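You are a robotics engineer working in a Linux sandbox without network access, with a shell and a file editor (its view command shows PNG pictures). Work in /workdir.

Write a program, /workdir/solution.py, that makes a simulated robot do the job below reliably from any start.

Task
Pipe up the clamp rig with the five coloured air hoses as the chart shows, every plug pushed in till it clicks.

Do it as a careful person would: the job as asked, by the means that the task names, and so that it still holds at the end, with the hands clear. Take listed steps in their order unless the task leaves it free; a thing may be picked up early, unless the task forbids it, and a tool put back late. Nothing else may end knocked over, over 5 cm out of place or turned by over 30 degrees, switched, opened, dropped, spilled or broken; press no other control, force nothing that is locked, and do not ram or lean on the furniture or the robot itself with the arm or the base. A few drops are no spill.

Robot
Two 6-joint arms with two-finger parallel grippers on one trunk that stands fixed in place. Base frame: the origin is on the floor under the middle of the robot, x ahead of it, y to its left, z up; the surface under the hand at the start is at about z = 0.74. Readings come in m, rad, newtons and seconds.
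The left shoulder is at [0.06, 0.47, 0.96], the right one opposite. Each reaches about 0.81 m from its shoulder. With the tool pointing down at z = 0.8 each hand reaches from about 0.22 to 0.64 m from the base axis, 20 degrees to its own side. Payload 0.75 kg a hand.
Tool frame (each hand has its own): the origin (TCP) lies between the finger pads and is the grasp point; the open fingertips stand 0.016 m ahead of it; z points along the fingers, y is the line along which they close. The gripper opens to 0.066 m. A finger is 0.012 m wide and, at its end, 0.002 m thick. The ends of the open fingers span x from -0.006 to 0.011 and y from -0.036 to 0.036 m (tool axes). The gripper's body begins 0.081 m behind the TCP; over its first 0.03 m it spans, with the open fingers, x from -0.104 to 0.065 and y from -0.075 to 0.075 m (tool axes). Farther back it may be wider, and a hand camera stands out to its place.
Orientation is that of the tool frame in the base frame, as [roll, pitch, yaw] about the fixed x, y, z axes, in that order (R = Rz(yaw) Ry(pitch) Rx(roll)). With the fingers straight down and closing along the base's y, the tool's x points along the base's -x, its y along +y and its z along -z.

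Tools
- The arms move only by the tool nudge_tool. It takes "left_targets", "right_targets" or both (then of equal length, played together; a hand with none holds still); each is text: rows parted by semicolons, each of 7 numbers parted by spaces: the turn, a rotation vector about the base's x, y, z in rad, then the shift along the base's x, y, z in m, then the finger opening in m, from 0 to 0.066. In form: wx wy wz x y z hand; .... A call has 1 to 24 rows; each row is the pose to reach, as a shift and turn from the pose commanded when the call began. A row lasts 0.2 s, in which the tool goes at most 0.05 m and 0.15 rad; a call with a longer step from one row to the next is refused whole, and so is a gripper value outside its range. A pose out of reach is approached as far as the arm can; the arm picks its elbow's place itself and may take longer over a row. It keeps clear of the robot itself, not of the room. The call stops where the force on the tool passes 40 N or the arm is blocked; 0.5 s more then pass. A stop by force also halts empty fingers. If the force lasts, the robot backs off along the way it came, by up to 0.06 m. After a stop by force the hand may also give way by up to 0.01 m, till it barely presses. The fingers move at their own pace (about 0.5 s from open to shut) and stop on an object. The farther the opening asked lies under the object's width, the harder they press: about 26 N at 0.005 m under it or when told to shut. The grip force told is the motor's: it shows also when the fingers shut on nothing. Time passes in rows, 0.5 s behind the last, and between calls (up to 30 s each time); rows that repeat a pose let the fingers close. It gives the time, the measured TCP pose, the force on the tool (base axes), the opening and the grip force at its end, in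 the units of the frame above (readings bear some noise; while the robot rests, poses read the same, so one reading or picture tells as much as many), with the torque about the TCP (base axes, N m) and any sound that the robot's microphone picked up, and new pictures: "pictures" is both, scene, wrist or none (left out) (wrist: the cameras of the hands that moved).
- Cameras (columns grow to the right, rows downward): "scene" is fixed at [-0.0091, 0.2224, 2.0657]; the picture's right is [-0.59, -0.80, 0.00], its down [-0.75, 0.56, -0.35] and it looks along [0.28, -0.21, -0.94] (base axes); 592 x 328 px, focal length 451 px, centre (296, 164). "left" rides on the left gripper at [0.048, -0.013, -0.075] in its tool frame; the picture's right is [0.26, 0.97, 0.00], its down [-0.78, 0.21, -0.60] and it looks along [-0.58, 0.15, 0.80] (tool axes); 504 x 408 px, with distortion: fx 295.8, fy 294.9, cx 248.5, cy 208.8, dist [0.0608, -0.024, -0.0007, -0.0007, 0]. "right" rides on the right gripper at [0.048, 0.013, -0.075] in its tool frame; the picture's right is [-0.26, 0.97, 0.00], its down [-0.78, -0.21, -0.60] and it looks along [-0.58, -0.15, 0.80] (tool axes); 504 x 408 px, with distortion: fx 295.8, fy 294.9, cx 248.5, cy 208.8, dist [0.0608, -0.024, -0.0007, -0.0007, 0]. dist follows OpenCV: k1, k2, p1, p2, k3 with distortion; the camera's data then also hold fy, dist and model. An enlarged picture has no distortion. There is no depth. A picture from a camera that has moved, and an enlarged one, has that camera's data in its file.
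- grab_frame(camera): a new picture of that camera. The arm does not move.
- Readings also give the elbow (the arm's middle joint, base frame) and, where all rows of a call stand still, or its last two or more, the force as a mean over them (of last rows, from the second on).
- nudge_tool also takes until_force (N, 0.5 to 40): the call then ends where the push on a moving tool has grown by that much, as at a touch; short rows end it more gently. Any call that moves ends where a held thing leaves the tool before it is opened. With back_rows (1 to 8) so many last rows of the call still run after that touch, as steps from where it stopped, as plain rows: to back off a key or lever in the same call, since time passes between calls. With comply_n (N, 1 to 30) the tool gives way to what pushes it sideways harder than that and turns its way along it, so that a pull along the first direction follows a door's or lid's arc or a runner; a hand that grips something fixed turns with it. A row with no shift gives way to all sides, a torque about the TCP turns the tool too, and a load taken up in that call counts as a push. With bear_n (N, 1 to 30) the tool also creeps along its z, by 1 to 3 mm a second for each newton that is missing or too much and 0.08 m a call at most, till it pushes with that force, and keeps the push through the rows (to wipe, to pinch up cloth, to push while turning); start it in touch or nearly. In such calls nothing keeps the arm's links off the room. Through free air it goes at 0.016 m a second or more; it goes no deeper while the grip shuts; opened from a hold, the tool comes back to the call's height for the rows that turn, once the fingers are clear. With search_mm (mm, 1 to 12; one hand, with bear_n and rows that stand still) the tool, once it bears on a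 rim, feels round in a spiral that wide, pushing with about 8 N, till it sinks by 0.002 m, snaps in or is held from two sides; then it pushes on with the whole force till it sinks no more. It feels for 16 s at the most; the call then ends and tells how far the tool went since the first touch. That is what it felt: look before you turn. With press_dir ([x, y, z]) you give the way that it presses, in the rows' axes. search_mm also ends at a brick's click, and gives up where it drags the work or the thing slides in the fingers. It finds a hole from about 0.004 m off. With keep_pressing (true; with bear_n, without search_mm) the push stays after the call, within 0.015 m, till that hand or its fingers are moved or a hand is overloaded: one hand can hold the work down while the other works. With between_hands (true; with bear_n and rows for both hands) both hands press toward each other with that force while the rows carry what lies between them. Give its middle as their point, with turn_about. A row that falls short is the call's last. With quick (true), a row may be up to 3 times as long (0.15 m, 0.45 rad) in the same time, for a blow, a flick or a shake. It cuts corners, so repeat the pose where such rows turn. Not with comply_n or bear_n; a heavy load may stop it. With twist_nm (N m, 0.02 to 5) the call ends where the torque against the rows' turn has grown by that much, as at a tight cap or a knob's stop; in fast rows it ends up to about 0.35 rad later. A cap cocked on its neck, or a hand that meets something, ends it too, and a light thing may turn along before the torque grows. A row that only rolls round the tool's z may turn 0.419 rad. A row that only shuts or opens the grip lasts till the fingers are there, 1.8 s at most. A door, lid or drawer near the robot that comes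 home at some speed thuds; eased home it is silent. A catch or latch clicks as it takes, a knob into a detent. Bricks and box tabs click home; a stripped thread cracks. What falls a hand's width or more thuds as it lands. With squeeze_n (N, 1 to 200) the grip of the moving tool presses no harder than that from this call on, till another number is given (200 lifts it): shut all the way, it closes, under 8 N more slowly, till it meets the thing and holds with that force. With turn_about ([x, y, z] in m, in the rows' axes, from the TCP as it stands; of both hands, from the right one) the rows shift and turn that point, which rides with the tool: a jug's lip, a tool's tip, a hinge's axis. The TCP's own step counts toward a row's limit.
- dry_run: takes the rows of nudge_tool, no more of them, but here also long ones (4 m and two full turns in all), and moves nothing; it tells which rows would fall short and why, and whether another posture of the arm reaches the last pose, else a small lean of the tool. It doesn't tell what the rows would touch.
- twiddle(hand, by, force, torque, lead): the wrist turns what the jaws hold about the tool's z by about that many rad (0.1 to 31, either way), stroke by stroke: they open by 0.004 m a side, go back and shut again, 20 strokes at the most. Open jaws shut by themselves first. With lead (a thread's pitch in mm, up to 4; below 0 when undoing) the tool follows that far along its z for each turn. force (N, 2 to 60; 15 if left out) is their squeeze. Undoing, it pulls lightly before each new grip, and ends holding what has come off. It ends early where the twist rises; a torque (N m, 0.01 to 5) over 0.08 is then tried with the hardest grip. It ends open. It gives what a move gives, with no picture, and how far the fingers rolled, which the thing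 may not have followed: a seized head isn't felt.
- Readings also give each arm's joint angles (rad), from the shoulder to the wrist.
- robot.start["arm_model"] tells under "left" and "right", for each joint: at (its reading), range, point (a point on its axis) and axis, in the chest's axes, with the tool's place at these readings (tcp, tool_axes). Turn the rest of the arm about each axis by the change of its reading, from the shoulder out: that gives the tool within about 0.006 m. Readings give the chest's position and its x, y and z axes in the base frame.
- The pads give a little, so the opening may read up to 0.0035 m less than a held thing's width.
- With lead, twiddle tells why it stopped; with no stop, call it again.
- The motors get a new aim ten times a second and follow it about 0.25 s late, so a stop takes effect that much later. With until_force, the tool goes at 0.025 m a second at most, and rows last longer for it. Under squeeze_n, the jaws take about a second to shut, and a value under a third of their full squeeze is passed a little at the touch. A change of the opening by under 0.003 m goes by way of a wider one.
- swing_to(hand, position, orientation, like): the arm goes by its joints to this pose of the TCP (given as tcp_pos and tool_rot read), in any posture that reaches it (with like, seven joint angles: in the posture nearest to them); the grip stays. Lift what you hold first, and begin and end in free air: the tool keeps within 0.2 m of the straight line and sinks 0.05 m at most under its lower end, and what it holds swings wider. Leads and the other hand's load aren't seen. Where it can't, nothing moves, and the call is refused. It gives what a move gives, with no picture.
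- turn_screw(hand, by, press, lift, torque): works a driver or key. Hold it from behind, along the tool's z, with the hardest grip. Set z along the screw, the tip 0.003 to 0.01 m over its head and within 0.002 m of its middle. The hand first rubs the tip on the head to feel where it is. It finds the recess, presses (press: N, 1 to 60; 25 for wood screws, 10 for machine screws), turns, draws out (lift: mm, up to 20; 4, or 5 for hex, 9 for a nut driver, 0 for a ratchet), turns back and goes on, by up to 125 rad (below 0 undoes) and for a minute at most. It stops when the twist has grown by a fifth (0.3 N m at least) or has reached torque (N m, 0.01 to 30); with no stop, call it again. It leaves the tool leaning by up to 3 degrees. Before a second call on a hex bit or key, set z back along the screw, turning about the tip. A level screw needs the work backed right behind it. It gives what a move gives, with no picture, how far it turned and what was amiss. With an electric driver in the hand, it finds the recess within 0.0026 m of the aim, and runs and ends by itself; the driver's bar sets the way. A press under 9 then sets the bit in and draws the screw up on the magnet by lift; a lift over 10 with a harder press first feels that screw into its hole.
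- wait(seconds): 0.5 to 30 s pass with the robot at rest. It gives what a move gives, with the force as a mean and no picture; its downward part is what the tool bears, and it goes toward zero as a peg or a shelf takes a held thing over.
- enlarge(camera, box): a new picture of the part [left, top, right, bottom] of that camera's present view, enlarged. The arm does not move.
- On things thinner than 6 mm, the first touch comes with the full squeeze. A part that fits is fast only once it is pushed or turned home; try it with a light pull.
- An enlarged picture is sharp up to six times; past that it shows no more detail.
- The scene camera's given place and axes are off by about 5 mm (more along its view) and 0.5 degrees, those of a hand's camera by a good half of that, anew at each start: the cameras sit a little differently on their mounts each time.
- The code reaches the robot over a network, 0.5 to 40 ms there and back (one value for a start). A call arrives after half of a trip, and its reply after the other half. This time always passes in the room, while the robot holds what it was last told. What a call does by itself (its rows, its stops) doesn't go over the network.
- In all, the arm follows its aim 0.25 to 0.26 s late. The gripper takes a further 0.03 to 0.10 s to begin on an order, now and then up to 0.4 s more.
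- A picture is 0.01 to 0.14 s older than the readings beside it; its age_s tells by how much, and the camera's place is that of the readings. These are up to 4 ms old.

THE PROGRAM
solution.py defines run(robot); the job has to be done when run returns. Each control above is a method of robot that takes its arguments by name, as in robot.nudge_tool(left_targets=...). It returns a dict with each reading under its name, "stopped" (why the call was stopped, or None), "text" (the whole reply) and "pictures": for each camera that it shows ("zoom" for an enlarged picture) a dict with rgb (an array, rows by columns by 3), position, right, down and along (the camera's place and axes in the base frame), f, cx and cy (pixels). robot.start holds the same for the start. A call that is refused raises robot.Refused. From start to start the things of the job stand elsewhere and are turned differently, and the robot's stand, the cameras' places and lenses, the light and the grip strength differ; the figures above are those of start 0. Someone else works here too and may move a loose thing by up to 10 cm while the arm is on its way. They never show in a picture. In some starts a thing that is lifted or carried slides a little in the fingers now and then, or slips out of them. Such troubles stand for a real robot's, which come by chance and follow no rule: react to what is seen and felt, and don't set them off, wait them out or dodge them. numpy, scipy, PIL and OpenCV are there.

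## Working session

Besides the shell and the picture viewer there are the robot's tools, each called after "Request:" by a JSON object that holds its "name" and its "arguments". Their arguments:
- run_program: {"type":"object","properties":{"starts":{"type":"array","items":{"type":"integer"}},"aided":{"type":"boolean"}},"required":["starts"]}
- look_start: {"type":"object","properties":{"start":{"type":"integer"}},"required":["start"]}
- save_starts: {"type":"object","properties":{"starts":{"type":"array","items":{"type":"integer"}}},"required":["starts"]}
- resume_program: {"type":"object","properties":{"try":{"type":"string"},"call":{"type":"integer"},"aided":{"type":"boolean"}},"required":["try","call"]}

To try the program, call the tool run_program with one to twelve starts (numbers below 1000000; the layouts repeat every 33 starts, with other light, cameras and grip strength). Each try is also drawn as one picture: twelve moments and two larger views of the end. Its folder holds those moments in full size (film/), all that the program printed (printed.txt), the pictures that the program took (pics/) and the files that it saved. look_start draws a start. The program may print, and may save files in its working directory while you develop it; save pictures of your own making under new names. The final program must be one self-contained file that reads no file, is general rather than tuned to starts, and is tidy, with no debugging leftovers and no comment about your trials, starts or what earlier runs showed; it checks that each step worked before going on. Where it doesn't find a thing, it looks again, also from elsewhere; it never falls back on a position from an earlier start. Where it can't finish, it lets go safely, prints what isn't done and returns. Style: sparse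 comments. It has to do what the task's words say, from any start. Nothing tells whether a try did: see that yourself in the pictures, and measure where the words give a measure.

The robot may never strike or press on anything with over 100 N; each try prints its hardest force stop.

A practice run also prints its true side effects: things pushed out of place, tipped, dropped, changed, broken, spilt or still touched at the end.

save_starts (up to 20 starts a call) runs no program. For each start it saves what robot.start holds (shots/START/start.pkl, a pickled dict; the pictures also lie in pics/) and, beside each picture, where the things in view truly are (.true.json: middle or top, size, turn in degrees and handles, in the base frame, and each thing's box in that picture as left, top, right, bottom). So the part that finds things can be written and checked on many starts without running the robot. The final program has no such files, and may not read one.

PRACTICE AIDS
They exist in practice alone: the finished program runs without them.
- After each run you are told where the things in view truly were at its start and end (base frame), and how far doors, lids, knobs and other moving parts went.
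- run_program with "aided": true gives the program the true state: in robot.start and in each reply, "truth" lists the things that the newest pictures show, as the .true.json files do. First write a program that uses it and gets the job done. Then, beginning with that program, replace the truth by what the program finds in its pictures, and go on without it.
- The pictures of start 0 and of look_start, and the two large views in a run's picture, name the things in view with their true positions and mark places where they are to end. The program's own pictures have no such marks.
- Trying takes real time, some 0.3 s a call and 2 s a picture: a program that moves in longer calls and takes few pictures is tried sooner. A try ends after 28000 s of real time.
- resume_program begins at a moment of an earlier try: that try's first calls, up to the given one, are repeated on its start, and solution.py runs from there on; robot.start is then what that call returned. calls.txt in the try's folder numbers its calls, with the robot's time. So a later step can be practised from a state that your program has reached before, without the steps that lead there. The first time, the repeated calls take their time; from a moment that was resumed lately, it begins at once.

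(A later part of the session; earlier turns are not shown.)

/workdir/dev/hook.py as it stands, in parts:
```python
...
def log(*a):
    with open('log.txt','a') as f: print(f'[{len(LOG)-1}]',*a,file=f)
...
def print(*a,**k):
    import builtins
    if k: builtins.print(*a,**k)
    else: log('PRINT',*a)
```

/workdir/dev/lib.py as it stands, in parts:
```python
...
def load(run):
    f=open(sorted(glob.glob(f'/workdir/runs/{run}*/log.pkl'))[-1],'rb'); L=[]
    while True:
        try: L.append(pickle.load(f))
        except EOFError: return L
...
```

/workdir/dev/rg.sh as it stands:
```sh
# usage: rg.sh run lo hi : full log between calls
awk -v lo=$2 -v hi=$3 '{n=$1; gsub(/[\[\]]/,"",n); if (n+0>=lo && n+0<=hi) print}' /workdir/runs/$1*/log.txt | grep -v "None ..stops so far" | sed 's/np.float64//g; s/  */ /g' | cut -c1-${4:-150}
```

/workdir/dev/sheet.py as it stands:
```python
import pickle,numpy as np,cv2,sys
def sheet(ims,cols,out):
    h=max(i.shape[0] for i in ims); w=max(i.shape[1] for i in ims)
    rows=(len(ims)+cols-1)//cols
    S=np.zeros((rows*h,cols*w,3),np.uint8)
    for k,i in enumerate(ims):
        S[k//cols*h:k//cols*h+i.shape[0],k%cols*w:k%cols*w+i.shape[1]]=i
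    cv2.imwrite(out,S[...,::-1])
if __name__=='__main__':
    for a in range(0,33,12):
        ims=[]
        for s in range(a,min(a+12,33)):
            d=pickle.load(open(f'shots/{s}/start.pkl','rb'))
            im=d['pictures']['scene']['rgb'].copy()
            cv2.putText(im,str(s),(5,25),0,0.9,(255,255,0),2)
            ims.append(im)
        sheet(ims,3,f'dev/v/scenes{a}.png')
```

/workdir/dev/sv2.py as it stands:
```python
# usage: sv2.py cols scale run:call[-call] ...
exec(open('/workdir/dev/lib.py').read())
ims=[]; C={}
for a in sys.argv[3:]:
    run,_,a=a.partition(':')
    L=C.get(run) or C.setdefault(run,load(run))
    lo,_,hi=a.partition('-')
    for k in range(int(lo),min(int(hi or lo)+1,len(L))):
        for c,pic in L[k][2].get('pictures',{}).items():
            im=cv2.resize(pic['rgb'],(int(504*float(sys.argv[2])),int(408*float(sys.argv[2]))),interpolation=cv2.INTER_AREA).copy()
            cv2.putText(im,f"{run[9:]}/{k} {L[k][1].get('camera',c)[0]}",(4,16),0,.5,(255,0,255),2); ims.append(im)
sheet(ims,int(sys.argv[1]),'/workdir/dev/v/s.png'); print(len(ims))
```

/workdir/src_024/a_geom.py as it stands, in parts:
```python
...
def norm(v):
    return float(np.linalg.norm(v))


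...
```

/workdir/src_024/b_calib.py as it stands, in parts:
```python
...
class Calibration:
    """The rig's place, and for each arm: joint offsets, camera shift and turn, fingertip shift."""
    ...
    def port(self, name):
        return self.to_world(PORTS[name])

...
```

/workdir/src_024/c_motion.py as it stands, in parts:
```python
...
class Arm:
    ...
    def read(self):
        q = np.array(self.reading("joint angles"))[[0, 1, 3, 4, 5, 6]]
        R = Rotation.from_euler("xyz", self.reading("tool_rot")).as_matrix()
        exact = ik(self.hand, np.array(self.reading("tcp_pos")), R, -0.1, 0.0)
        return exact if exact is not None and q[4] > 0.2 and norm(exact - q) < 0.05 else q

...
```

Request:
{"name": "run_program", "arguments": {"starts": [8,11,17,22,27,30], "aided": true}}

```text
start 8: the program ran to its end; ended at 865 s after 502 calls; force stops 0; side effects: none; picture: runs/025_start8/film.png
truly, at the start (base frame, m): red air hose middle [0.374, -0.255, 0.744]; red hose plug middle [0.271, -0.234, 0.747], turned 170.0 degrees; red hose plug middle [0.279, -0.192, 0.747], turned 169.0 degrees; blue air hose middle [0.5, 0.351, 0.744]; blue hose plug middle [0.41, 0.285, 0.747], turned -155.0 degrees; blue hose plug middle [0.392, 0.323, 0.747], turned -154.0 degrees; yellow air hose middle [0.491, -0.365, 0.744]; yellow hose plug middle [0.384, -0.4, 0.747], turned -173.0 degrees; yellow hose plug middle [0.379, -0.358, 0.747], turned -172.0 degrees; green air hose middle [0.392, 0.154, 0.746]; green hose plug middle [0.294, 0.116, 0.747], turned 101.0 degrees; green hose plug middle [0.319, 0.149, 0.748], turned -39.0 degrees; white air hose middle [0.318, -0.099, 0.744]; white hose plug middle [0.272, 0.003, 0.747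], turned 102.0 degrees; white hose plug middle [0.313, 0.013, 0.747], turned 104.0 degrees; hose chart middle [0.771, -0.059, 0.873], turned -79.0 degrees
truly, at the end (base frame, m): red air hose middle [0.374, -0.255, 0.744]; red hose plug middle [0.271, -0.234, 0.747], turned 170.0 degrees; red hose plug middle [0.279, -0.192, 0.747], turned 169.0 degrees; blue air hose middle [0.5, 0.351, 0.744]; blue hose plug middle [0.41, 0.285, 0.747], turned -155.0 degrees; blue hose plug middle [0.392, 0.323, 0.747], turned -154.0 degrees; yellow air hose middle [0.491, -0.365, 0.744]; yellow hose plug middle [0.384, -0.4, 0.747], turned -173.0 degrees; yellow hose plug middle [0.379, -0.358, 0.747], turned -172.0 degrees; green air hose middle [0.457, -0.057, 0.855]; green hose plug middle [0.518, -0.133, 0.8], turned 64.0 degrees; green hose plug middle [0.411, -0.107, 0.803], turned -15.0 degrees; white air hose middle [0.461, -0.154, 0.822]; white hose plug middle [0.518, -0.181, 0.801], turned 170.0 degrees; white hose plug middle [0.41, -0.162, 0.8], turned 156.0 degrees

start 11: the program ran to its end; ended at 1586 s after 872 calls; force stops 1, the hardest at 40 N; side effects: none; picture: runs/025_start11/film.png
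truly, at the start (base frame, m): red air hose middle [0.419, -0.26, 0.744]; red hose plug middle [0.308, -0.271, 0.747], turned 175.0 degrees; red hose plug middle [0.312, -0.229, 0.747], turned 175.0 degrees; blue air hose middle [0.591, 0.259, 0.744]; blue hose plug middle [0.48, 0.245, 0.747], turned 175.0 degrees; blue hose plug middle [0.483, 0.287, 0.747], turned 177.0 degrees; yellow air hose middle [0.526, -0.389, 0.744]; yellow hose plug middle [0.417, -0.417, 0.747], turned -177.0 degrees; yellow hose plug middle [0.415, -0.375, 0.747], turned -176.0 degrees; green air hose middle [0.425, 0.141, 0.744]; green hose plug middle [0.316, 0.114, 0.748], turned 161.0 degrees; green hose plug middle [0.333, 0.152, 0.747], turned 154.0 degrees; white air hose middle [0.296, -0.103, 0.744]; white hose plug middle [0.32, 0.006, 0.747], turned 65.0 degrees; white hose plug middle [0.358, -0.01, 0.747], turned 67.0 degrees
truly, at the end (base frame, m): red air hose middle [0.419, -0.26, 0.744]; red hose plug middle [0.308, -0.271, 0.747], turned 175.0 degrees; red hose plug middle [0.312, -0.229, 0.747], turned 175.0 degrees; blue air hose middle [0.591, 0.259, 0.744]; blue hose plug middle [0.48, 0.245, 0.747], turned 175.0 degrees; blue hose plug middle [0.483, 0.287, 0.747], turned 177.0 degrees; yellow air hose middle [0.526, -0.389, 0.744]; yellow hose plug middle [0.417, -0.417, 0.747], turned -177.0 degrees; yellow hose plug middle [0.415, -0.375, 0.747], turned -176.0 degrees; green air hose middle [0.52, -0.052, 0.845]; green hose plug middle [0.568, -0.132, 0.8], turned 22.0 degrees; white air hose middle [0.509, -0.183, 0.898]; white hose plug middle [0.46, -0.162, 0.8], turned 148.0 degrees; white hose plug middle [0.568, -0.181, 0.8], turned 77.0 degrees

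start 17: the program ran to its end; ended at 687 s after 441 calls; force stops 0; side effects: none; picture: runs/025_start17/film.png
truly, at the start (base frame, m): red air hose middle [0.379, -0.349, 0.744]; red hose plug middle [0.269, -0.333, 0.747], turned 161.0 degrees; red hose plug middle [0.283, -0.293, 0.747], turned 161.0 degrees; blue air hose middle [0.537, 0.35, 0.744]; blue hose plug middle [0.439, 0.294, 0.747], turned -162.0 degrees; blue hose plug middle [0.426, 0.334, 0.747], turned -161.0 degrees; yellow air hose middle [0.444, -0.417, 0.744]; yellow hose plug middle [0.347, -0.474, 0.747], turned -161.0 degrees; yellow hose plug middle [0.333, -0.434, 0.747], turned -160.0 degrees; green air hose middle [0.39, 0.221, 0.744]; green hose plug middle [0.296, 0.162, 0.747], turned -160.0 degrees; green hose plug middle [0.28, 0.201, 0.747], turned -158.0 degrees; white air hose middle [0.266, -0.081, 0.744]; white hose plug middle [0.284, 0.03, 0.747], turned 69.0 degrees; white hose plug middle [0.324, 0.015, 0.747], turned 70.0 degrees; hose chart middle [0.742, -0.007, 0.873], turned -81.0 degrees
truly, at the end (base frame, m): red air hose middle [0.379, -0.349, 0.744]; red hose plug middle [0.269, -0.333, 0.747], turned 161.0 degrees; red hose plug middle [0.283, -0.293, 0.747], turned 161.0 degrees; yellow air hose middle [0.444, -0.417, 0.744]; yellow hose plug middle [0.347, -0.474, 0.747], turned -161.0 degrees; yellow hose plug middle [0.333, -0.434, 0.747], turned -160.0 degrees; green air hose middle [0.472, -0.111, 0.909]; green hose plug middle [0.518, -0.133, 0.8], turned 87.0 degrees; green hose plug middle [0.411, -0.107, 0.803], turned -16.0 degrees; white air hose middle [0.46, -0.185, 0.896]; white hose plug middle [0.41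, -0.161, 0.8], turned 95.0 degrees; white hose plug middle [0.517, -0.181, 0.801], turned 74.0 degrees

start 22: the program ran to its end; ended at 688 s after 451 calls; force stops 1, the hardest at 40 N; side effects: none; picture: runs/025_start22/film.png
truly, at the start (base frame, m): red air hose middle [0.426, -0.261, 0.744]; red hose plug middle [0.318, -0.269, 0.747], turned 179.0 degrees; red hose plug middle [0.318, -0.227, 0.747], turned 176.0 degrees; blue air hose middle [0.55, 0.236, 0.746]; blue hose plug middle [0.443, 0.271, 0.748], turned -32.0 degrees; blue hose plug middle [0.47, 0.317, 0.747], turned 158.0 degrees; yellow air hose middle [0.539, -0.337, 0.744]; yellow hose plug middle [0.449, -0.404, 0.747], turned -154.0 degrees; yellow hose plug middle [0.431, -0.366, 0.747], turned -153.0 degrees; green air hose middle [0.452, 0.227, 0.744]; green hose plug middle [0.339, 0.211, 0.747], turned 178.0 degrees; green hose plug middle [0.345, 0.256, 0.747], turned 173.0 degrees; white air hose middle [0.319, -0.001, 0.744]; white hose plug middle [0.261, 0.088, 0.747], turned 125.0 degrees; white hose plug middle [0.295, 0.111, 0.747], turned 124.0 degrees
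truly, at the end (base frame, m): red air hose middle [0.426, -0.261, 0.744]; red hose plug middle [0.318, -0.269, 0.747], turned 179.0 degrees; red hose plug middle [0.318, -0.227, 0.747], turned 176.0 degrees; blue air hose middle [0.546, 0.231, 0.744]; blue hose plug middle [0.443, 0.272, 0.747], turned 146.0 degrees; blue hose plug middle [0.455, 0.293, 0.747], turned 159.0 degrees; yellow air hose middle [0.539, -0.337, 0.744]; yellow hose plug middle [0.449, -0.404, 0.747], turned -154.0 degrees; yellow hose plug middle [0.431, -0.366, 0.747], turned -153.0 degrees; green air hose middle [0.474, -0.113, 0.906]; green hose plug middle [0.518, -0.133, 0.8], turned 39.0 degrees; green hose plug middle [0.411, -0.108, 0.802], turned -57.0 degrees; white air hose middle [0.451, -0.199, 0.901]; white hose plug middle [0.41, -0.162, 0.801], turned -73.0 degrees; white hose plug middle [0.518, -0.181, 0.8], turned -139.0 degrees

start 27: the program ran to its end; ended at 609 s after 393 calls; force stops 0; side effects: none; picture: runs/025_start27/film.png
truly, at the start (base frame, m): red air hose middle [0.466, -0.26, 0.744]; red hose plug middle [0.368, -0.305, 0.747], turned -158.0 degrees; red hose plug middle [0.352, -0.266, 0.747], turned -159.0 degrees; blue air hose middle [0.416, 0.391, 0.744]; blue hose plug middle [0.319, 0.335, 0.747], turned -162.0 degrees; blue hose plug middle [0.306, 0.375, 0.747], turned -160.0 degrees; yellow air hose middle [0.406, -0.466, 0.744]; yellow hose plug middle [0.294, -0.477, 0.747], turned 175.0 degrees; yellow hose plug middle [0.298, -0.435, 0.747], turned 176.0 degrees; green air hose middle [0.353, 0.232, 0.744]; green hose plug middle [0.253, 0.181, 0.747], turned -165.0 degrees; green hose plug middle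 [0.242, 0.221, 0.747], turned -163.0 degrees; white air hose middle [0.243, -0.156, 0.744]; white hose plug middle [0.201, -0.052, 0.747], turned 100.0 degrees; white hose plug middle [0.242, -0.044, 0.747], turned 102.0 degrees; hose chart middle [0.652, -0.006, 0.873], turned -96.0 degrees
truly, at the end (base frame, m): red air hose middle [0.466, -0.26, 0.744]; red hose plug middle [0.368, -0.305, 0.747], turned -158.0 degrees; red hose plug middle [0.352, -0.266, 0.747], turned -159.0 degrees; blue air hose middle [0.416, 0.391, 0.744]; blue hose plug middle [0.319, 0.335, 0.747], turned -162.0 degrees; blue hose plug middle [0.306, 0.375, 0.747], turned -160.0 degrees; yellow air hose middle [0.406, -0.466, 0.744]; yellow hose plug middle [0.294, -0.477, 0.747], turned 175.0 degrees; yellow hose plug middle [0.298, -0.435, 0.747], turned 176.0 degrees; green air hose middle [0.423, -0.1, 0.903]; green hose plug middle [0.467, -0.133, 0.801], turned 42.0 degrees; green hose plug middle [0.361, -0.107, 0.803], turned -57.0 degrees; white air hose middle [0.431, -0.151, 0.891]; white hose plug middle [0.361, -0.162, 0.8], turned 92.0 degrees; white hose plug middle [0.467, -0.181, 0.8], turned 63.0 degrees

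start 30: the program ran to its end; ended at 588 s after 334 calls; force stops 2, the hardest at 40 N; side effects: none; picture: runs/025_start30/film.png
truly, at the start (base frame, m): red air hose middle [0.471, -0.348, 0.744]; red hose plug middle [0.361, -0.329, 0.747], turned 159.0 degrees; red hose plug middle [0.376, -0.29, 0.747], turned 160.0 degrees; blue air hose middle [0.534, 0.306, 0.744]; blue hose plug middle [0.429, 0.342, 0.747], turned 154.0 degrees; blue hose plug middle [0.439, 0.361, 0.747], turned 162.0 degrees; yellow air hose middle [0.485, -0.497, 0.744]; yellow hose plug middle [0.373, -0.491, 0.747], turned 166.0 degrees; yellow hose plug middle [0.384, -0.45, 0.747], turned 167.0 degrees; green air hose middle [0.426, 0.258, 0.744]; green hose plug middle [0.336, 0.193, 0.747], turned -155.0 degrees; green hose plug middle [0.318, 0.229, 0.747], turned -154.0 degrees; white air hose middle [0.305, -0.022, 0.744]; white hose plug middle [0.288, 0.089, 0.747], turned 87.0 degrees; white hose plug middle [0.33, 0.087, 0.747], turned 88.0 degrees; hose chart middle [0.746, 0.068, 0.873], turned -100.0 degrees
truly, at the end (base frame, m): red air hose middle [0.471, -0.348, 0.744]; red hose plug middle [0.361, -0.329, 0.747], turned 159.0 degrees; red hose plug middle [0.376, -0.29, 0.747], turned 160.0 degrees; blue air hose middle [0.534, 0.306, 0.744]; blue hose plug middle [0.429, 0.342, 0.747], turned 150.0 degrees; yellow air hose middle [0.485, -0.497, 0.744]; yellow hose plug middle [0.373, -0.491, 0.747], turned 166.0 degrees; yellow hose plug middle [0.384, -0.45, 0.747], turned 167.0 degrees; green air hose middle [0.472, -0.111, 0.905]; white air hose middle [0.472, -0.167, 0.906]; white hose plug middle [0.41, -0.162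, 0.801], turned -64.0 degrees
```

```bash
cd /workdir; grep -h "DONE green" runs/024*/log.txt runs/023*/log.txt | cut -c1-110; grep -h "push ->.* C \|heard" runs/025*/log.txt | cut -c1-150 | head -30; for s in 8 11 17 22 27 30; do echo "# $s"; grep "PRINT" runs/025_start$s/log.txt | cut -c1-130; done
```

```text
[368] DONE green 589.0 [[0.518, -0.133, 0.8], [0.41, -0.107, 0.8]]
[466] DONE green 782.0 [[0.568, -0.133, 0.8], [0.46, -0.107, 0.8]]
[377] DONE green 600.4 [[0.517, -0.133, 0.801], [0.41, -0.107, 0.801]]
[651] DONE green 1321.6 [[0.518, -0.133, 0.801], [0.41, -0.107, 0.801]]
[432] DONE green 646.3 [[0.518, -0.133, 0.8], [0.41, -0.107, 0.801]]
[405] DONE green 653.8 [[0.467, -0.133, 0.801], [0.36, -0.107, 0.801]]
[365] DONE green 592.2 [[0.518, -0.133, 0.801], [0.41, -0.107, 0.8]]
[401] DONE green 671.9 [[0.518, -0.133, 0.801], [0.41, -0.107, 0.8]]
[379] DONE green 596.0 [[0.518, -0.133, 0.8], [0.41, -0.108, 0.801]]
[434] DONE green 698.3 [[0.518, -0.133, 0.8], [0.41, -0.108, 0.8]]
[497] DONE green 836.4 [[0.41, -0.007, 0.8], [0.518, -0.033, 0.8]]
[581] DONE green 947.1 [[0.36, -0.108, 0.8], [0.468, -0.133, 0.8]]
[456] DONE green 741.8 [[0.468, -0.083, 0.8], [0.36, -0.058, 0.801]]
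[415] DONE green 673.6 [[0.518, -0.133, 0.801], [0.41, -0.108, 0.801]]
[123]    reply nudge_tool None ['heard: snap']
[222]    reply nudge_tool None ['heard: snap']
[222]   push -> True C [ -1.5  -1.6 -13.7] [1.7, 0.7, 16.6] 5
[400]    reply nudge_tool None ['heard: snap']
[867]    reply nudge_tool None ['heard: snap']
[119]    reply nudge_tool None ['heard: snap']
[231]   push -> False C [ -5.7   2.  -11. ] [7.0, -5.6, 25.7] 9
[248]    reply nudge_tool None ['heard: snap']
[248]   push -> True C [ -0.8   0.3 -10.5] [-1.5, 4.8, 13.3] 3
[344]    reply nudge_tool None ['heard: snap']
[436]    reply nudge_tool None ['heard: snap']
[119]    reply nudge_tool None ['heard: snap']
[219]    reply nudge_tool None ['heard: snap']
[219]   push -> True C [ -0.9   2.5 -11. ] [5.4, -9.2, 16.3] 5
[299]    reply nudge_tool None ['heard: snap']
[446]    reply nudge_tool None ['heard: snap']
[115]    reply nudge_tool None ['heard: snap']
[226]    reply nudge_tool None ['heard: snap']
[226]   push -> True C [ -0.3   3.5 -11.5] [6.9, -14.0, 18.6] 7
[312]    reply nudge_tool None ['heard: snap']
[388]    reply nudge_tool None ['heard: snap']
[129]    reply nudge_tool None ['heard: snap']
[164]    reply nudge_tool None ['heard: snap']
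[164]   push -> True C [ -1.2   4.  -11.3] [-1.9, 2.5, 14.3] 5
[245]    reply nudge_tool None ['heard: snap']
[329]    reply nudge_tool None ['heard: snap']
[135]    reply nudge_tool None ['heard: snap']
[229]    reply nudge_tool None ['heard: snap']
[229]   push -> True C [ -3.1   2.3 -11.9] [5.7, -7.3, 16.0] 5
[430]    reply nudge_tool None ['heard: snap']
# 8
[69] PRINT green hose: the hanging green plug can't be gripped
[77] PRINT green hose: the hanging green plug can't be gripped
[248] PRINT white hose: the plug in the left hand has to be laid down better
[307] PRINT white hose: there is no free way for the arm
[307] PRINT white hose: there is no free way for the arm
[451] PRINT white hose: the left arm can't reach that far
[475] PRINT white hose: the plug in the left hand didn't click into port D
# 11
[160] PRINT green hose: a move was stopped: stopped in row 3 (left hand): the force on the tool passed its limit at 40 N (the read
[163] PRINT green hose: the left arm can't reach that far
[163] PRINT green hose: the plug in the left hand can't be brought to its port
[386] PRINT white hose: the plug in the right hand didn't click into port 4
[703] PRINT white hose: the white plug didn't go into port D
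[812] PRINT white hose: the white plug didn't go into port D
# 17
[232] PRINT green hose: the plug in the left hand didn't click into port C
[366] PRINT white hose: the left arm can't reach that far
[413] PRINT white hose: the plug in the left hand didn't click into port D
# 22
[356] PRINT white hose: a move was stopped: stopped in row 3 (left hand): the force on the tool passed its limit at 40 N (the read
[365] PRINT white hose: the left arm can't reach that far
[425] PRINT white hose: the plug in the left hand didn't click into port D
# 27
[340] PRINT white hose: the left arm can't reach that far
[366] PRINT white hose: the plug in the left hand didn't click into port D
# 30
[148] PRINT green hose: a move was stopped: stopped in row 4 (left hand): the force on the tool passed its limit at 40 N (the read
[265] PRINT white hose: a move was stopped: stopped in row 3 (left hand): the force on the tool passed its limit at 40 N (the read
[268] PRINT white hose: the left arm can't reach that far
[268] PRINT white hose: the plug in the left hand can't be brought to its port
```

```bash
cd /workdir; cat > dev/dabs.py <<'E'
import re,sys,glob
import numpy as np
from collections import Counter
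C=Counter()
for d in sorted(glob.glob('/workdir/runs/'+sys.argv[1]+'*')):
    n=0; out=[]
    for l in open(d+'/log.txt'):
        if 'tip dab' in l: n+=1
        m=re.search(r'(old|enter) -> (\w+) (\w)',l)
        if m:
            k=('o' if m[1]=='old' else str(n))+('' if m[2]=='True' else 'x'); out.append(m[3]+':'+k); C[m[3] in 'SABCD',k]+=1; n=0
    print(d[18:],*out)
print(sorted(C.items()))
E
python3 dev/dabs.py 025
```

```text
start11 3:1 3:o 3:1 C:1 C:o C:1 4:4x 4:o 4:4x 4:4x D:4x D:ox D:4x D:4x D:ox D:4x D:4x D:4x D:4x D:4x D:4x D:4x D:1
start17 3:1 3:o 3:1 C:1 C:o C:1 C:2 C:o C:1 C:1 4:2 4:o 4:1 D:1 D:4
start22 3:1 3:o 3:1 C:1 C:o C:2 C:1 C:o C:1 C:1 4:1 4:ox 4:1 D:1 D:ox D:1 D:4x D:1
start27 3:1 3:o 3:1 C:1 C:o C:1 C:1 C:o C:4x C:1 4:2 4:o 4:1 D:1 D:1
start30 3:2 3:o 3:1 C:1 C:1 4:1 4:o 4:1 D:1 D:1
start8 3:1 3:ox 3:1 C:1 C:o C:1 C:1 C:o C:1 C:1 4:4 4:ox 4:4x 4:1 D:1 D:1
[((False, '1'), 18), ((False, '2'), 3), ((False, '4'), 1), ((False, '4x'), 4), ((False, 'o'), 9), ((False, 'ox'), 3), ((True, '1'), 32), ((True, '2'), 2), ((True, '4'), 1), ((True, '4x'), 12), ((True, 'o'), 9), ((True, 'ox'), 3)]
```

```bash
cd /workdir; cat > dev/zline.py <<'E'
exec(open('/workdir/dev/lib.py').read())
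for d in sorted(glob.glob('/workdir/runs/'+sys.argv[1]+'*')):
    run=os.path.basename(d); L=load(run); rig=pickle.load(open(d+'/cal.pkl','rb'))[0]; cal=Calibration(); cal.rig=rig
    last={}; out=[]
    for i,(n,k,r) in enumerate(L):
        if r.get('heard') and 'snap' not in r['heard']: out.append(f"[{i} {r['heard']}]")
        for t in (r.get('truth') or []) if r.get('pictures') else []:
            if 'plug' not in t['name']: continue
            for p in sys.argv[2]:
                c=np.array(t['centre'])-cal.port(p)
                if norm(c[:2])<0.009 and 0<c[2]<0.016:
                    key=(round(t['centre'][2]*1e3),t.get('tilt'))
                    if p not in last or abs(last[p][0]-key[0])>1: out.append(f"{i}:{p}{key}"); last[p]=key
    print(run,*out)
E
python3 dev/zline.py 025 C; python3 dev/zline.py 024 C
```

```text
025_start11 228:C(800, 2) 532:C(802, 13) 740:C(800, 5)
025_start17 232:C(804, 12) 254:C(800, 2) 431:C(803, 15)
025_start22 225:C(800, 0) 443:C(802, 8)
025_start27 232:C(801, 2) 393:C(803, 4)
025_start30
025_start8 235:C(800, 3) 495:C(802, 12)
024_start0
024_start11 456:C(806, 9) 466:C(800, 2)
024_start17 377:C(801, 2)
024_start22 432:C(801, 3)
024_start27 405:C(801, 2)
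024_start30 357:C(807, 9)
024_start5 401:C(800, 2)
024_start8 379:C(801, 1)
```

```bash
cd /workdir; sh dev/rg.sh 025_start27 318 393 130 | grep -v "find \|close_in" | sed 's/tip //' | cut -c1-120; python3 - <<'E'
exec(open('/workdir/dev/lib.py').read())
L=load('025_start27')
for i,(n,k,r) in enumerate(L):
    if i>225 and r.get('pictures'):
        for t in r['truth']:
            if t['name']=='green hose plug' and t['centre'][0]<0.4: print(i,t['centre'],t.get('tilt'),t.get('foot_top_z'),t.get('yaw'))
E
```

```text
[320] held left [24.9 -0.3 28.9] slant 46.7 y -0.1 s=0.58 w=13.2 | [ 361.1 -160.4 836.4] tilt 2 az -43 s=0.58 err [ 0.1 
[322] held left [24.9 -0.3 28.9] slant 46.6 y -0.1 s=0.65 w=13.2 | [ 362.8 -162. 837.5] tilt 0 az -91 s=0.65 err [ 0.8 0
[323] run [1.4 0.8 8.9] 10.0 lag [ 1. -9. 1. -5. -7. 1.]
[324] socket [-3.2 0.7 -0.3]
[325] run [1.1 3.2 0.2] 8.0 lag [ 2. -15. 1. -4. -9. 3.]
[326] socket [-0.3 -0.1 0.5]
[327] run [ 0.6 1.2 -0.6] 3.0 lag [ 2. -15. -5. 2. -4. -1.]
[328] run [-1. -0.1 3. ] 3.0 lag [ 2. -15. -5. -2. -5. -1.]
[329] run [ 0.6 -0.6 4.7] 3.0 lag [ 2. -14. -3. -2. -6. -3.]
[330] dab [-0.2 -0.8 -0.6]
[331] [-0. -0.5 -1.5] F [2.6, 0.7, 8.7] 3.0
[332] [ 0.7 -0.2 -1.8] F [3.5, -0.3, 6.2] 3.0
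[333] [ 0.3 0. -3.1] F [4.7, -2.9, 7.5] 5.0
[334] [ 0.3 -0.1 -3.3] F [6.6, -8.9, 7.2] 5.0
[335] [-0.5 0.4 -5.7] F [9.5, -15.7, 8.0] 7.0
[335] enter -> True D [-0.5 0.4 -5.7] [9.5, -15.7, 8.0] 9
[338] held left [22.6 -0.5 31.4] slant 40.7 y -0.6 s=0.64 w=13.1 | [ 359.8 -159.9 832.7] tilt 6 az -28 s=0.64 err [-0.2 
[340] held left [22.6 -0.4 31.3] slant 40.7 y -0.4 s=0.59 w=13.1 | [ 359.2 -162.9 850.3] tilt 1 az -62 s=0.59 err [ 0.2 
[340] PRINT white hose: the left arm can't reach that far
[340] == ('recover', "the left arm can't reach that far") t 539.0 cpu 115
[340] == ('insert', ['white', ['D']]) t 539.0 cpu 115
[340] share [('left', 'D', (120.6))]
[343] held left [22.7 -0.4 31.3] slant 40.8 y -0.4 s=0.60 w=13.0 | [ 362.5 -158.9 819.7] tilt 1 az 104 s=0.60 err [ 0.5 
[344] run [0.1 2.8 0.3] 10.0 lag [ 2. 9. 1. 9. -2. -1.]
[345] socket [-2.7 0.9 -0.4]
[346] run [-0.7 1.9 -0.3] 8.0 lag [ 3. 4. -1. 5. 1. 2.]
[347] socket [-0.3 0.1 0.1]
[348] run [-0.9 1.2 -0.6] 3.0 lag [ 3. 2. -2. 3. 0. 1.]
[349] run [-1.4 0.9 -0.5] 3.0 lag [ 3. 1. -2. 1. -1. -0.]
[350] run [-0.7 0.9 1.1] 3.0 lag [ 3. -0. -2. 1. -4. -1.]
[351] run [-0.6 1. -0.5] 3.0 lag [ 2. -1. -4. 6. -2. -6.]
[352] dab [ 0.6 -1. -1.3]
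[353] [ 0.4 -1. -2. ] F [0.8, 0.1, 5.9] 3.0
[354] [ 0.3 -0.9 -2.3] F [4.8, -10.1, 8.3] 5.0
[355] [-0.8 1. -4.5] F [2.7, -4.7, 11.6] 7.0
[356] [-0.6 1.3 -5. ] F [2.5, -3.7, 12.0] 7.0
[356] enter -> True D [-0.6 1.3 -5. ] [2.5, -3.7, 12.0] 9
[357] [-0.4 1.1 -5.3] F [1.5, -4.7, 11.5] 4.0
[358] [-0.7 1. -5.9] F [2.3, -5.7, 14.0] 7.0
[359] [-0.9 1.2 -6.1] F [6.4, -12.8, 16.4] 10.0
[360] [-1.8 2.4 -7.2] F [4.0, -6.8, 20.2] 13.0
[361] [-2. 2.6 -7.4] F [3.6, -4.4, 19.8] 13.0
[362] [-2.1 3.3 -7.9] F [2.5, -3.7, 26.1] 16.0
[363] [-2.2 3.5 -8.1] F [7.3, -15.5, 27.3] 19.0
[364] [-2.8 3.8 -8.6] F [7.1, -13.9, 31.5] 22.0
[365] [-3.3 4.5 -9. ] F [7.0, -13.1, 35.7] 25.0
[365] push -> False D [-3.3 4.5 -9. ] [7.0, -13.1, 35.7] 9
[366] held left [16.2 0.8 34.8] slant 27.5 y 2.4 s=0.59 w=13.2 | [ 358.4 -158.4 803.7] tilt 12 az -48 s=0.59 err [ 0.4 0
[366] PRINT white hose: the plug in the left hand didn't click into port D
[366] == ('recover', "the plug in the left hand didn't click into port D") t 572.8 cpu 119
[366] put_down left 13.2
[369] take left side [-0.51 0.86 0. ] 50.0
[383] took [24.3 0. 37. ] slant 39.8 y 0.0 s=0.00 w=13.2 F 32.9
[384] held left [22.1 0.1 37.6] slant 41.0 y -0.1 s=0.54 w=13.2 | [ 361.8 -159.6 806.4] tilt 10 az -118 s=0.54 err [-0.2
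[385] [ 0.9 1. -6.7] F [-7.7, 11.7, 14.0] 4.0
[386] [ 1.1 0.9 -6.7] F [-3.5, 3.5, 16.4] 4.0
[387] [ 1. 0.9 -7. ] F [-0.2, -3.2, 18.3] 7.0
[388] reply nudge_tool None ['heard: snap']
[388] [ -0.1 3.1 -11.3] F [0.0, -5.2, 20.5] 10.0
[388] push -> True D [ -0.1 3.1 -11.3] [0.0, -5.2, 20.5] 4
[392] DONE white
[393] END 608.7
232 [0.36, -0.107, 0.801] 2 [0.78, 0.821] -73.0
234 [0.36, -0.107, 0.801] 2 [0.78, 0.821] -73.0
237 [0.36, -0.107, 0.801] 2 [0.78, 0.821] -73.0
239 [0.36, -0.107, 0.801] 2 [0.78, 0.821] -73.0
246 [0.36, -0.107, 0.801] 2 [0.78, 0.821] -73.0
250 [0.36, -0.107, 0.801] 2 [0.78, 0.821] -73.0
252 [0.36, -0.107, 0.801] 2 [0.78, 0.821] -73.0
254 [0.36, -0.107, 0.801] 2 [0.78, 0.821] -73.0
256 [0.36, -0.107, 0.801] 2 [0.78, 0.821] -73.0
258 [0.36, -0.107, 0.801] 2 [0.78, 0.821] -73.0
265 [0.36, -0.107, 0.801] 2 [0.78, 0.821] -73.0
269 [0.36, -0.107, 0.801] 2 [0.78, 0.821] -73.0
271 [0.36, -0.107, 0.801] 2 [0.78, 0.821] -73.0
273 [0.36, -0.107, 0.801] 2 [0.78, 0.821] -73.0
275 [0.36, -0.107, 0.801] 2 [0.78, 0.821] -73.0
277 [0.36, -0.107, 0.801] 2 [0.78, 0.821] -73.0
288 [0.36, -0.107, 0.801] 2 [0.78, 0.821] -73.0
290 [0.36, -0.107, 0.801] 2 [0.78, 0.821] -73.0
301 [0.36, -0.107, 0.801] 2 [0.78, 0.821] -73.0
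303 [0.36, -0.107, 0.801] 2 [0.78, 0.821] -73.0
320 [0.361, -0.108, 0.801] 3 [0.78, 0.821] -72.0
322 [0.361, -0.108, 0.801] 3 [0.78, 0.821] -72.0
324 [0.361, -0.108, 0.801] 3 [0.78, 0.821] -72.0
326 [0.361, -0.108, 0.801] 3 [0.78, 0.821] -72.0
338 [0.361, -0.108, 0.801] 3 [0.78, 0.821] -72.0
340 [0.361, -0.108, 0.801] 3 [0.78, 0.821] -72.0
343 [0.361, -0.108, 0.801] 3 [0.78, 0.821] -72.0
345 [0.361, -0.108, 0.801] 4 [0.78, 0.821] -72.0
347 [0.361, -0.107, 0.801] 4 [0.78, 0.821] -72.0
366 [0.361, -0.107, 0.8] 4 [0.78, 0.821] -72.0
371 [0.361, -0.107, 0.801] 4 [0.78, 0.821] -71.0
373 [0.361, -0.108, 0.801] 4 [0.78, 0.822] -69.0
384 [0.363, -0.111, 0.802] 15 [0.78, 0.824] -57.0
393 [0.361, -0.107, 0.803] 4 [0.782, 0.824] -57.0
```

```bash
cd /workdir; python3 dev/sv2.py 4 0.66 025_start27:320-326 025_start27:340-347 025_start27:366-373 025_start27:384; cp dev/v/s.png dev/v/s1.png; ls runs/025_start27/film | tail -4
```

```text
12
08_324s.png
09_412s.png
10_536s.png
11_609s.png
```

View /workdir/dev/v/s1.png

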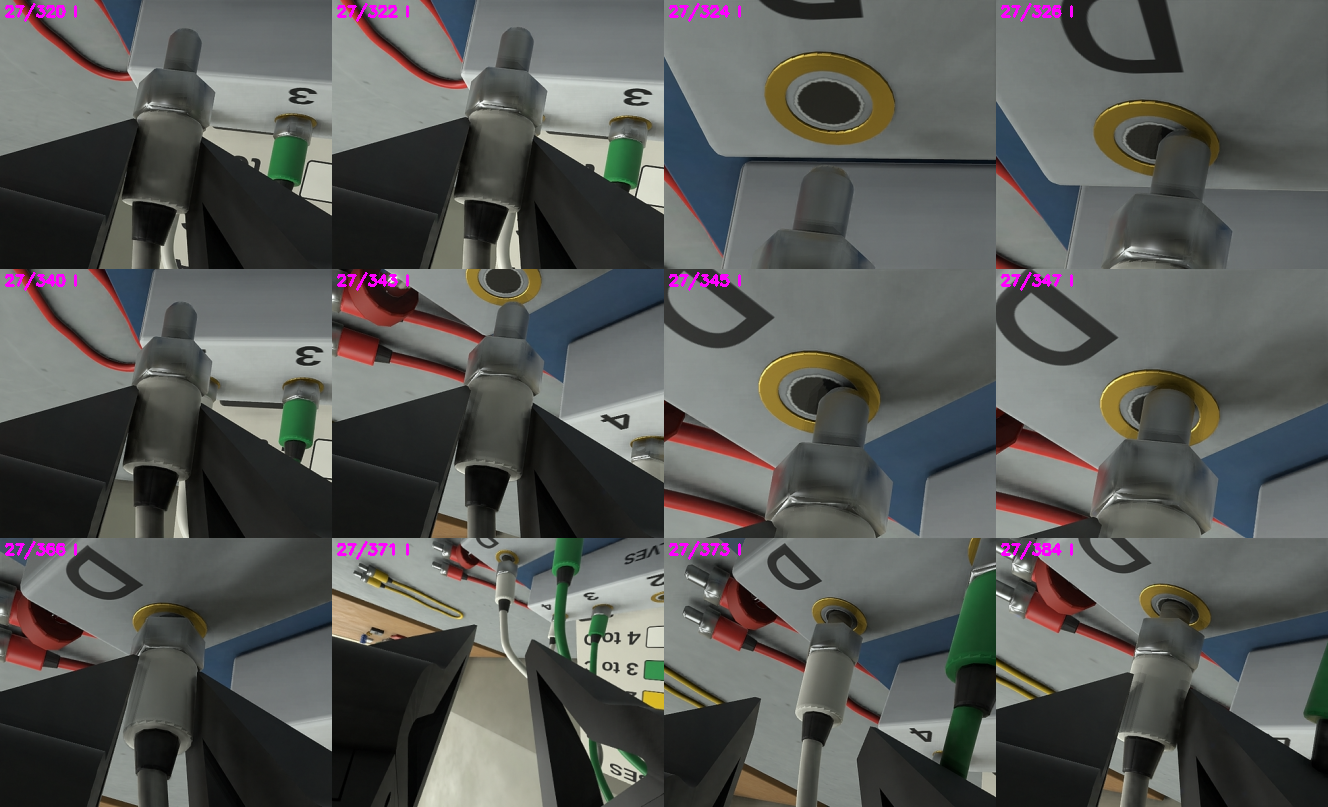

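View /workdir/runs/025_start27/film.png

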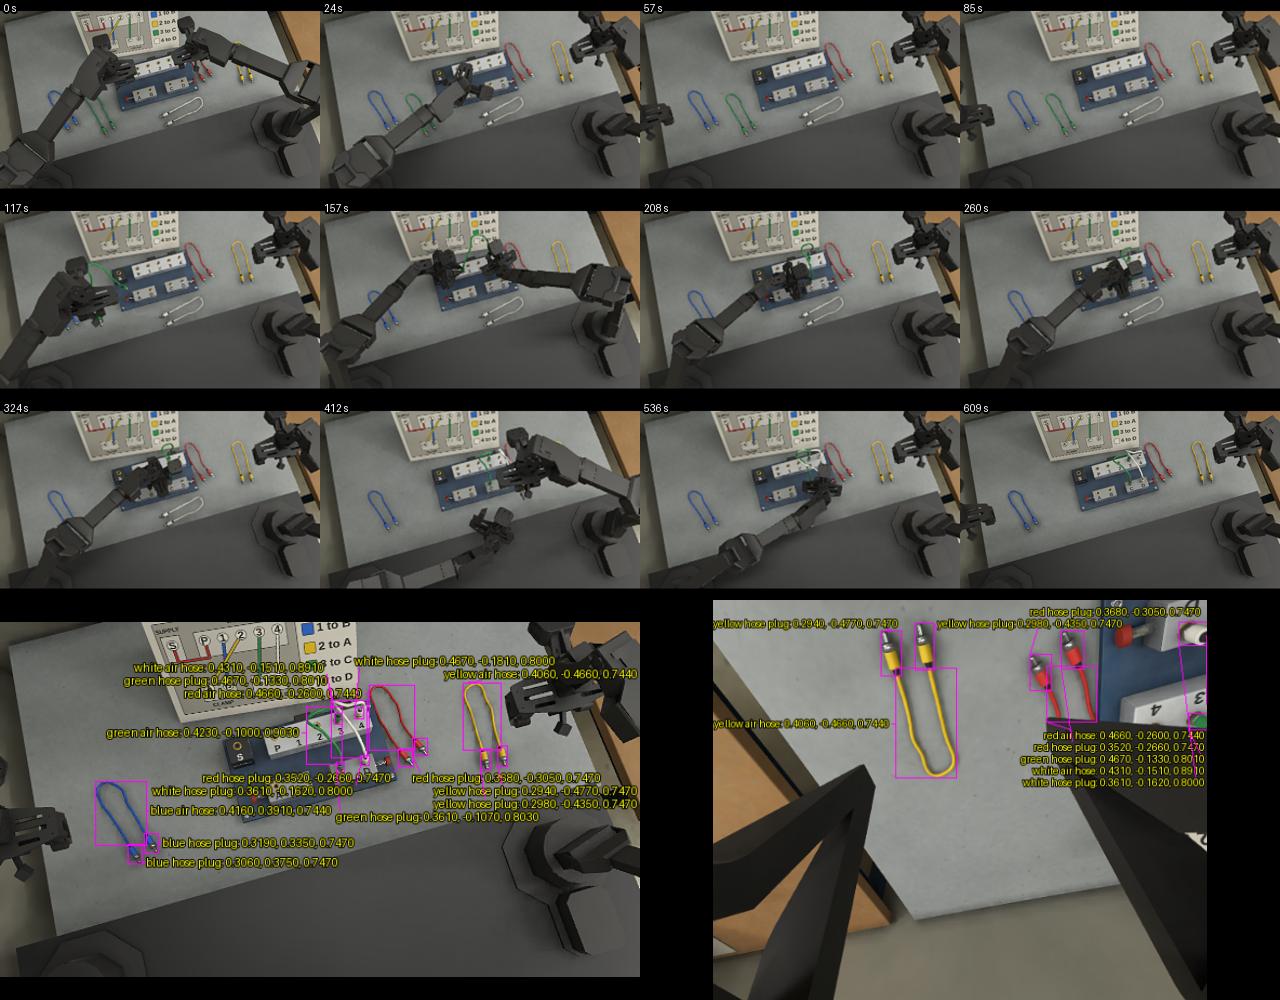

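```bash
cd /workdir; grep -n "held\|socket\|enter ->\|old ->\|dab" runs/025_start11/log.txt | awk -F'[][]' '$2>=290 && $2<=470' | sed 's/^[0-9]*://; s/  */ /g; s/tip //; s/|.*err/err/' | cut -c1-100 | head -64
```

```text
[290] dab [ 0.8 0.6 -2.2]
[293] enter -> False 4 [ 0.4 -0.8 -2.9] [4.3, 1.2, 11.3] 24
[296] held right [17.3 0.4 39.5] slant 36.7 y 1.3 s=0.75 w=13.5 err [-1.6 -4.3 -2.9] ttilt 15
[298] held right [15.4 0.2 37.9] slant 29.4 y 0.0 s=0.76 w=13.5 err [-2.2 -5.3 -0.2] ttilt 8
[300] held right [15.4 0.2 37.5] slant 28.9 y -0.1 s=0.77 w=13.5 err [-2.5 -4.9 1. ] ttilt 0
[302] socket [0.3 0.3 0.4]
[308] old -> True 4 [-0.9 -1. -6.2]
[311] held right [14.5 -0. 38. ] slant 27.3 y -0.3 s=0.78 w=13.5 err [-2.6 -4.6 1.2] ttilt 1
[313] socket [-0.1 0. 0.2]
[316] dab [ 1.3 1.4 -0.5]
[323] dab [ 1.2 0.8 -0.6]
[329] dab [ 1.5 1. -0.7]
[334] dab [ 1.6 0.8 -0.7]
[337] enter -> False 4 [ 1.6 0.3 -1.1] [5.5, 3.8, 11.8] 24
[341] held right [ 6.9 1.1 33.7] slant 13.9 y 0.7 s=0.73 w=13.5 err [-4.7 -6.6 2. ] ttilt 11
[344] held right [ 6.2 0.2 35.7] slant 15.3 y 0.0 s=0.75 w=13.5 err [-2. -5.2 1.4] ttilt 1
[346] held right [ 6.9 -0.6 36.6] slant 17.4 y -0.7 s=0.73 w=13.5 err [-2.2 -4.9 0.7] ttilt 2
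[348] socket [-0.3 0.4 -0. ]
[351] dab [ 1.8 0.4 -1.2]
[357] dab [ 1.8 0.8 -1.1]
[362] dab [2. 1.4 0.2]
[368] dab [ 0.2 0.4 -1.2]
[371] enter -> False 4 [ 0.6 0.2 -1.5] [6.3, 4.2, 12.3] 23
[372] reply nudge_tool stopped in row 2 (right hand): it sank and bears again, or is held from two s
[375] held right [ 4.9 -0.3 37.7] slant 16.5 y -0.2 s=0.74 w=13.5 err [-0.8 -4.1 -1.4] ttilt 4
[386] held right [-0.4 -0.1 34.2] slant 4.5 y -0.9 s=0.71 w=13.5 err [-2.4 -5.4 0.9] ttilt 10
[398] held right [29.3 0.5 24.7] slant 55.0 y 0.8 s=0.68 w=13.0 err [-2.2 -4.9 -1.8] ttilt 2
[407] held left [27.6 -0.3 26. ] slant 56.8 y -0.5 s=0.54 w=13.3 err [-1.6 -3.5 0.7] ttilt 3
[409] socket [-1.3 0.3 -0.4]
[415] dab [ 2.2 -3.6 7. ]
[423] dab [ 1.3 -2.5 1.9]
[429] dab [ 1. -2.5 1.9]
[434] dab [ 1.7 -1.5 1.4]
[436] enter -> False D [ 0.9 -0.9 0.3] [-0.5, -2.9, 12.7] 27
[439] held left [27.9 -0.3 25.6] slant 57.4 y -0.5 s=0.52 w=13.3 err [-1.6 -3. 0.6] ttilt 2
[441] socket None
[443] socket None
[445] socket None
[455] old -> False D [-1.2 -1.1 -0.5]
[458] held left [27.3 -0.2 26.4] slant 56.0 y -0.3 s=0.55 w=13.3 err [-1.3 -3.5 0.9] ttilt 0
[460] socket None
[462] socket [-0.2 0. -0.1]
[468] dab [-1.1 -2.8 1. ]
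```

```bash
cd /workdir; sh dev/rg.sh 025_start11 262 294 150 | sed 's/tip //; s/|.*err/err/' | cut -c1-100; sh dev/rg.sh 025_start11 405 436 150 | sed 's/tip //; s/|.*err/err/' | cut -c1-100; python3 dev/sv2.py 4 0.66 025_start11:262-270 025_start11:311-313 025_start11:407-409 025_start11:439-445
```

```text
[262] held left [27.2 0.2 26.3] slant 54.8 y 0.6 s=0.46 w=13.4 err [-1.2 -4.2 1.6] ttilt 13
[262] == ('insert', ['white', ['4', 'D']]) t 475.4 cpu 118
[262] share [('right', '4', (-125.5)), ('left', 'D', (117.2))]
[265] held right [22.8 0.4 33.9] slant 43.8 y 0.4 s=0.81 w=13.5 err [-2.8 -5.6 -0.9] ttilt 1
[266] run [ 0.4 -1. 9.8] 10.0 lag [ 1. -4. 0. -1. -2. 0.]
[267] socket [-1.7 -1.7 0.4]
[268] run [-0.4 -0.2 6.6] 8.0 lag [ 1. -6. 1. 1. -3. 0.]
[269] socket [-0.1 -0. 0.1]
[270] run [-0.2 0.4 2.7] 3.0 lag [ 1. -6. 0. -2. -3. 5.]
[271] dab [ 1.6 1. -1.3]
[272] [ 0.9 -0.2 -1.6] F [-0.7, 1.4, 10.5] 3.0
[273] [ 0.6 -0.3 -1.7] F [2.0, 2.5, 10.0] 5.0
[274] [ 0.6 -0.7 -1.9] F [4.6, 1.3, 14.9] 7.0
[275] run [-1.4 -0.9 -1.9] 3.0 lag [ 1. -9. -0. -0. -1. 3.]
[276] run [-1. -0.7 0.4] 3.0 lag [ 1. -10. -2. -2. -1. 6.]
[277] run [-0.2 0.1 3.7] 3.0 lag [ 2. -10. -1. -3. -4. 8.]
[278] dab [ 0.5 0.6 -1.8]
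[279] [ 0.4 0.2 -2. ] F [-1.1, 0.5, 10.0] 3.0
[280] [ 0.5 0. -2.1] F [2.2, 0.7, 12.3] 5.0
[281] [ 0.1 -0.7 -2.2] F [1.8, 2.3, 13.3] 7.0
[282] run [0.1 0.9 3.4] 3.0 lag [ 2. -10. -0. -4. -5. 7.]
[283] run [ 0.1 -0.5 2.7] 3.0 lag [ 2. -10. 1. -1. -5. 4.]
[284] dab [ 1. 0.8 -1.7]
[285] [ 0.7 0.2 -2.2] F [-1.7, 0.9, 9.2] 3.0
[286] [ 0.8 0.1 -2.1] F [3.9, 2.7, 11.4] 5.0
[287] [ 0.2 -0.9 -2.4] F [1.5, 2.3, 12.1] 7.0
[288] run [-0.9 -0.7 1.2] 3.0 lag [ 2. -11. -0. -1. -6. 4.]
[289] run [ 0.3 -0.7 2.4] 3.0 lag [ 2. -12. -0. -0. -5. 4.]
[290] dab [ 0.8 0.6 -2.2]
[291] [ 0.4 -0.2 -2.6] F [-1.2, 1.0, 10.3] 3.0
[292] [ 0.4 -0.5 -2.8] F [3.9, 1.6, 10.6] 5.0
[293] [ 0.4 -0.8 -2.9] F [4.3, 1.2, 11.3] 7.0
[293] enter -> False 4 [ 0.4 -0.8 -2.9] [4.3, 1.2, 11.3] 24
[407] held left [27.6 -0.3 26. ] slant 56.8 y -0.5 s=0.54 w=13.3 err [-1.6 -3.5 0.7] ttilt 3
[408] run [ 0.8 -3.1 17.4] 10.0 lag [ 2. 1. -13. 19. -7. -15.]
[409] socket [-1.3 0.3 -0.4]
[410] run [ 0.9 -2.9 11.7] 3.0 lag [ 2. 5. -9. 21. -7. -15.]
[411] run [-1.3 -2.7 9.1] 3.0 lag [ 1. 8. -10. 12. -5. -3.]
[412] run [ 0.9 -2.9 8.9] 3.0 lag [-0. 9. -6. 15. -4. -4.]
[413] run [ 0.8 -1.7 8.4] 3.0 lag [ -1. 11. -6. 23. -2. -12.]
[414] run [-0.1 -2.5 8.8] 3.0 lag [-1. 12. -3. 13. -3. -2.]
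[415] dab [ 2.2 -3.6 7. ]
[416] [ 1. -0.9 4.6] F [2.2, -1.6, 13.3] 3.0
[417] [ 0.9 -0.7 4.5] F [1.5, -0.9, 14.4] 3.0
[418] run [-1.5 -2. 3.4] 3.0 lag [-3. 12. -2. 17. -1. -8.]
[419] run [-2.5 -1. 2.6] 3.0 lag [-4. 12. -2. 16. -2. -6.]
[420] run [-1.4 -1.4 2.8] 3.0 lag [-5. 11. -2. 9. -2. 2.]
[421] run [-1.5 -0.7 2.2] 3.0 lag [-6. 10. 0. 14. -4. -4.]
[422] run [-1.7 -0.5 2.7] 3.0 lag [-6. 10. 1. 14. -7. -5.]
[423] dab [ 1.3 -2.5 1.9]
[424] [ 0.4 -1.1 -0.2] F [-5.0, 3.8, 14.9] 3.0
[425] [ 0.2 -1.5 -0. ] F [-2.5, -0.8, 15.2] 3.0
[426] run [-1.5 -0.6 2.6] 3.0 lag [-7. 10. 1. 10. -8. -1.]
[427] run [-0.6 -0.9 2.7] 3.0 lag [-7. 10. -2. -0. -3. 11.]
[428] run [-1. -0.2 2.4] 3.0 lag [-8. 10. -2. 2. -4. 8.]
[429] dab [ 1. -2.5 1.9]
[430] [ 1.3 -1.8 0.6] F [2.5, -4.9, 12.3] 3.0
[431] [ 1.1 -1.4 0. ] F [-3.5, 1.2, 13.9] 3.0
[432] run [-0.9 -0.8 2.6] 3.0 lag [-8. 9. -1. -0. -5. 10.]
[433] run [-0.6 -0.6 2.6] 3.0 lag [-8. 9. 0. -1. -5. 11.]
[434] dab [ 1.7 -1.5 1.4]
[435] [ 1. -0.9 0.4] F [-1.8, -0.4, 13.5] 3.0
[436] [ 0.9 -0.9 0.3] F [-0.5, -2.9, 12.7] 3.0
[436] enter -> False D [ 0.9 -0.9 0.3] [-0.5, -2.9, 12.7] 27
12
```

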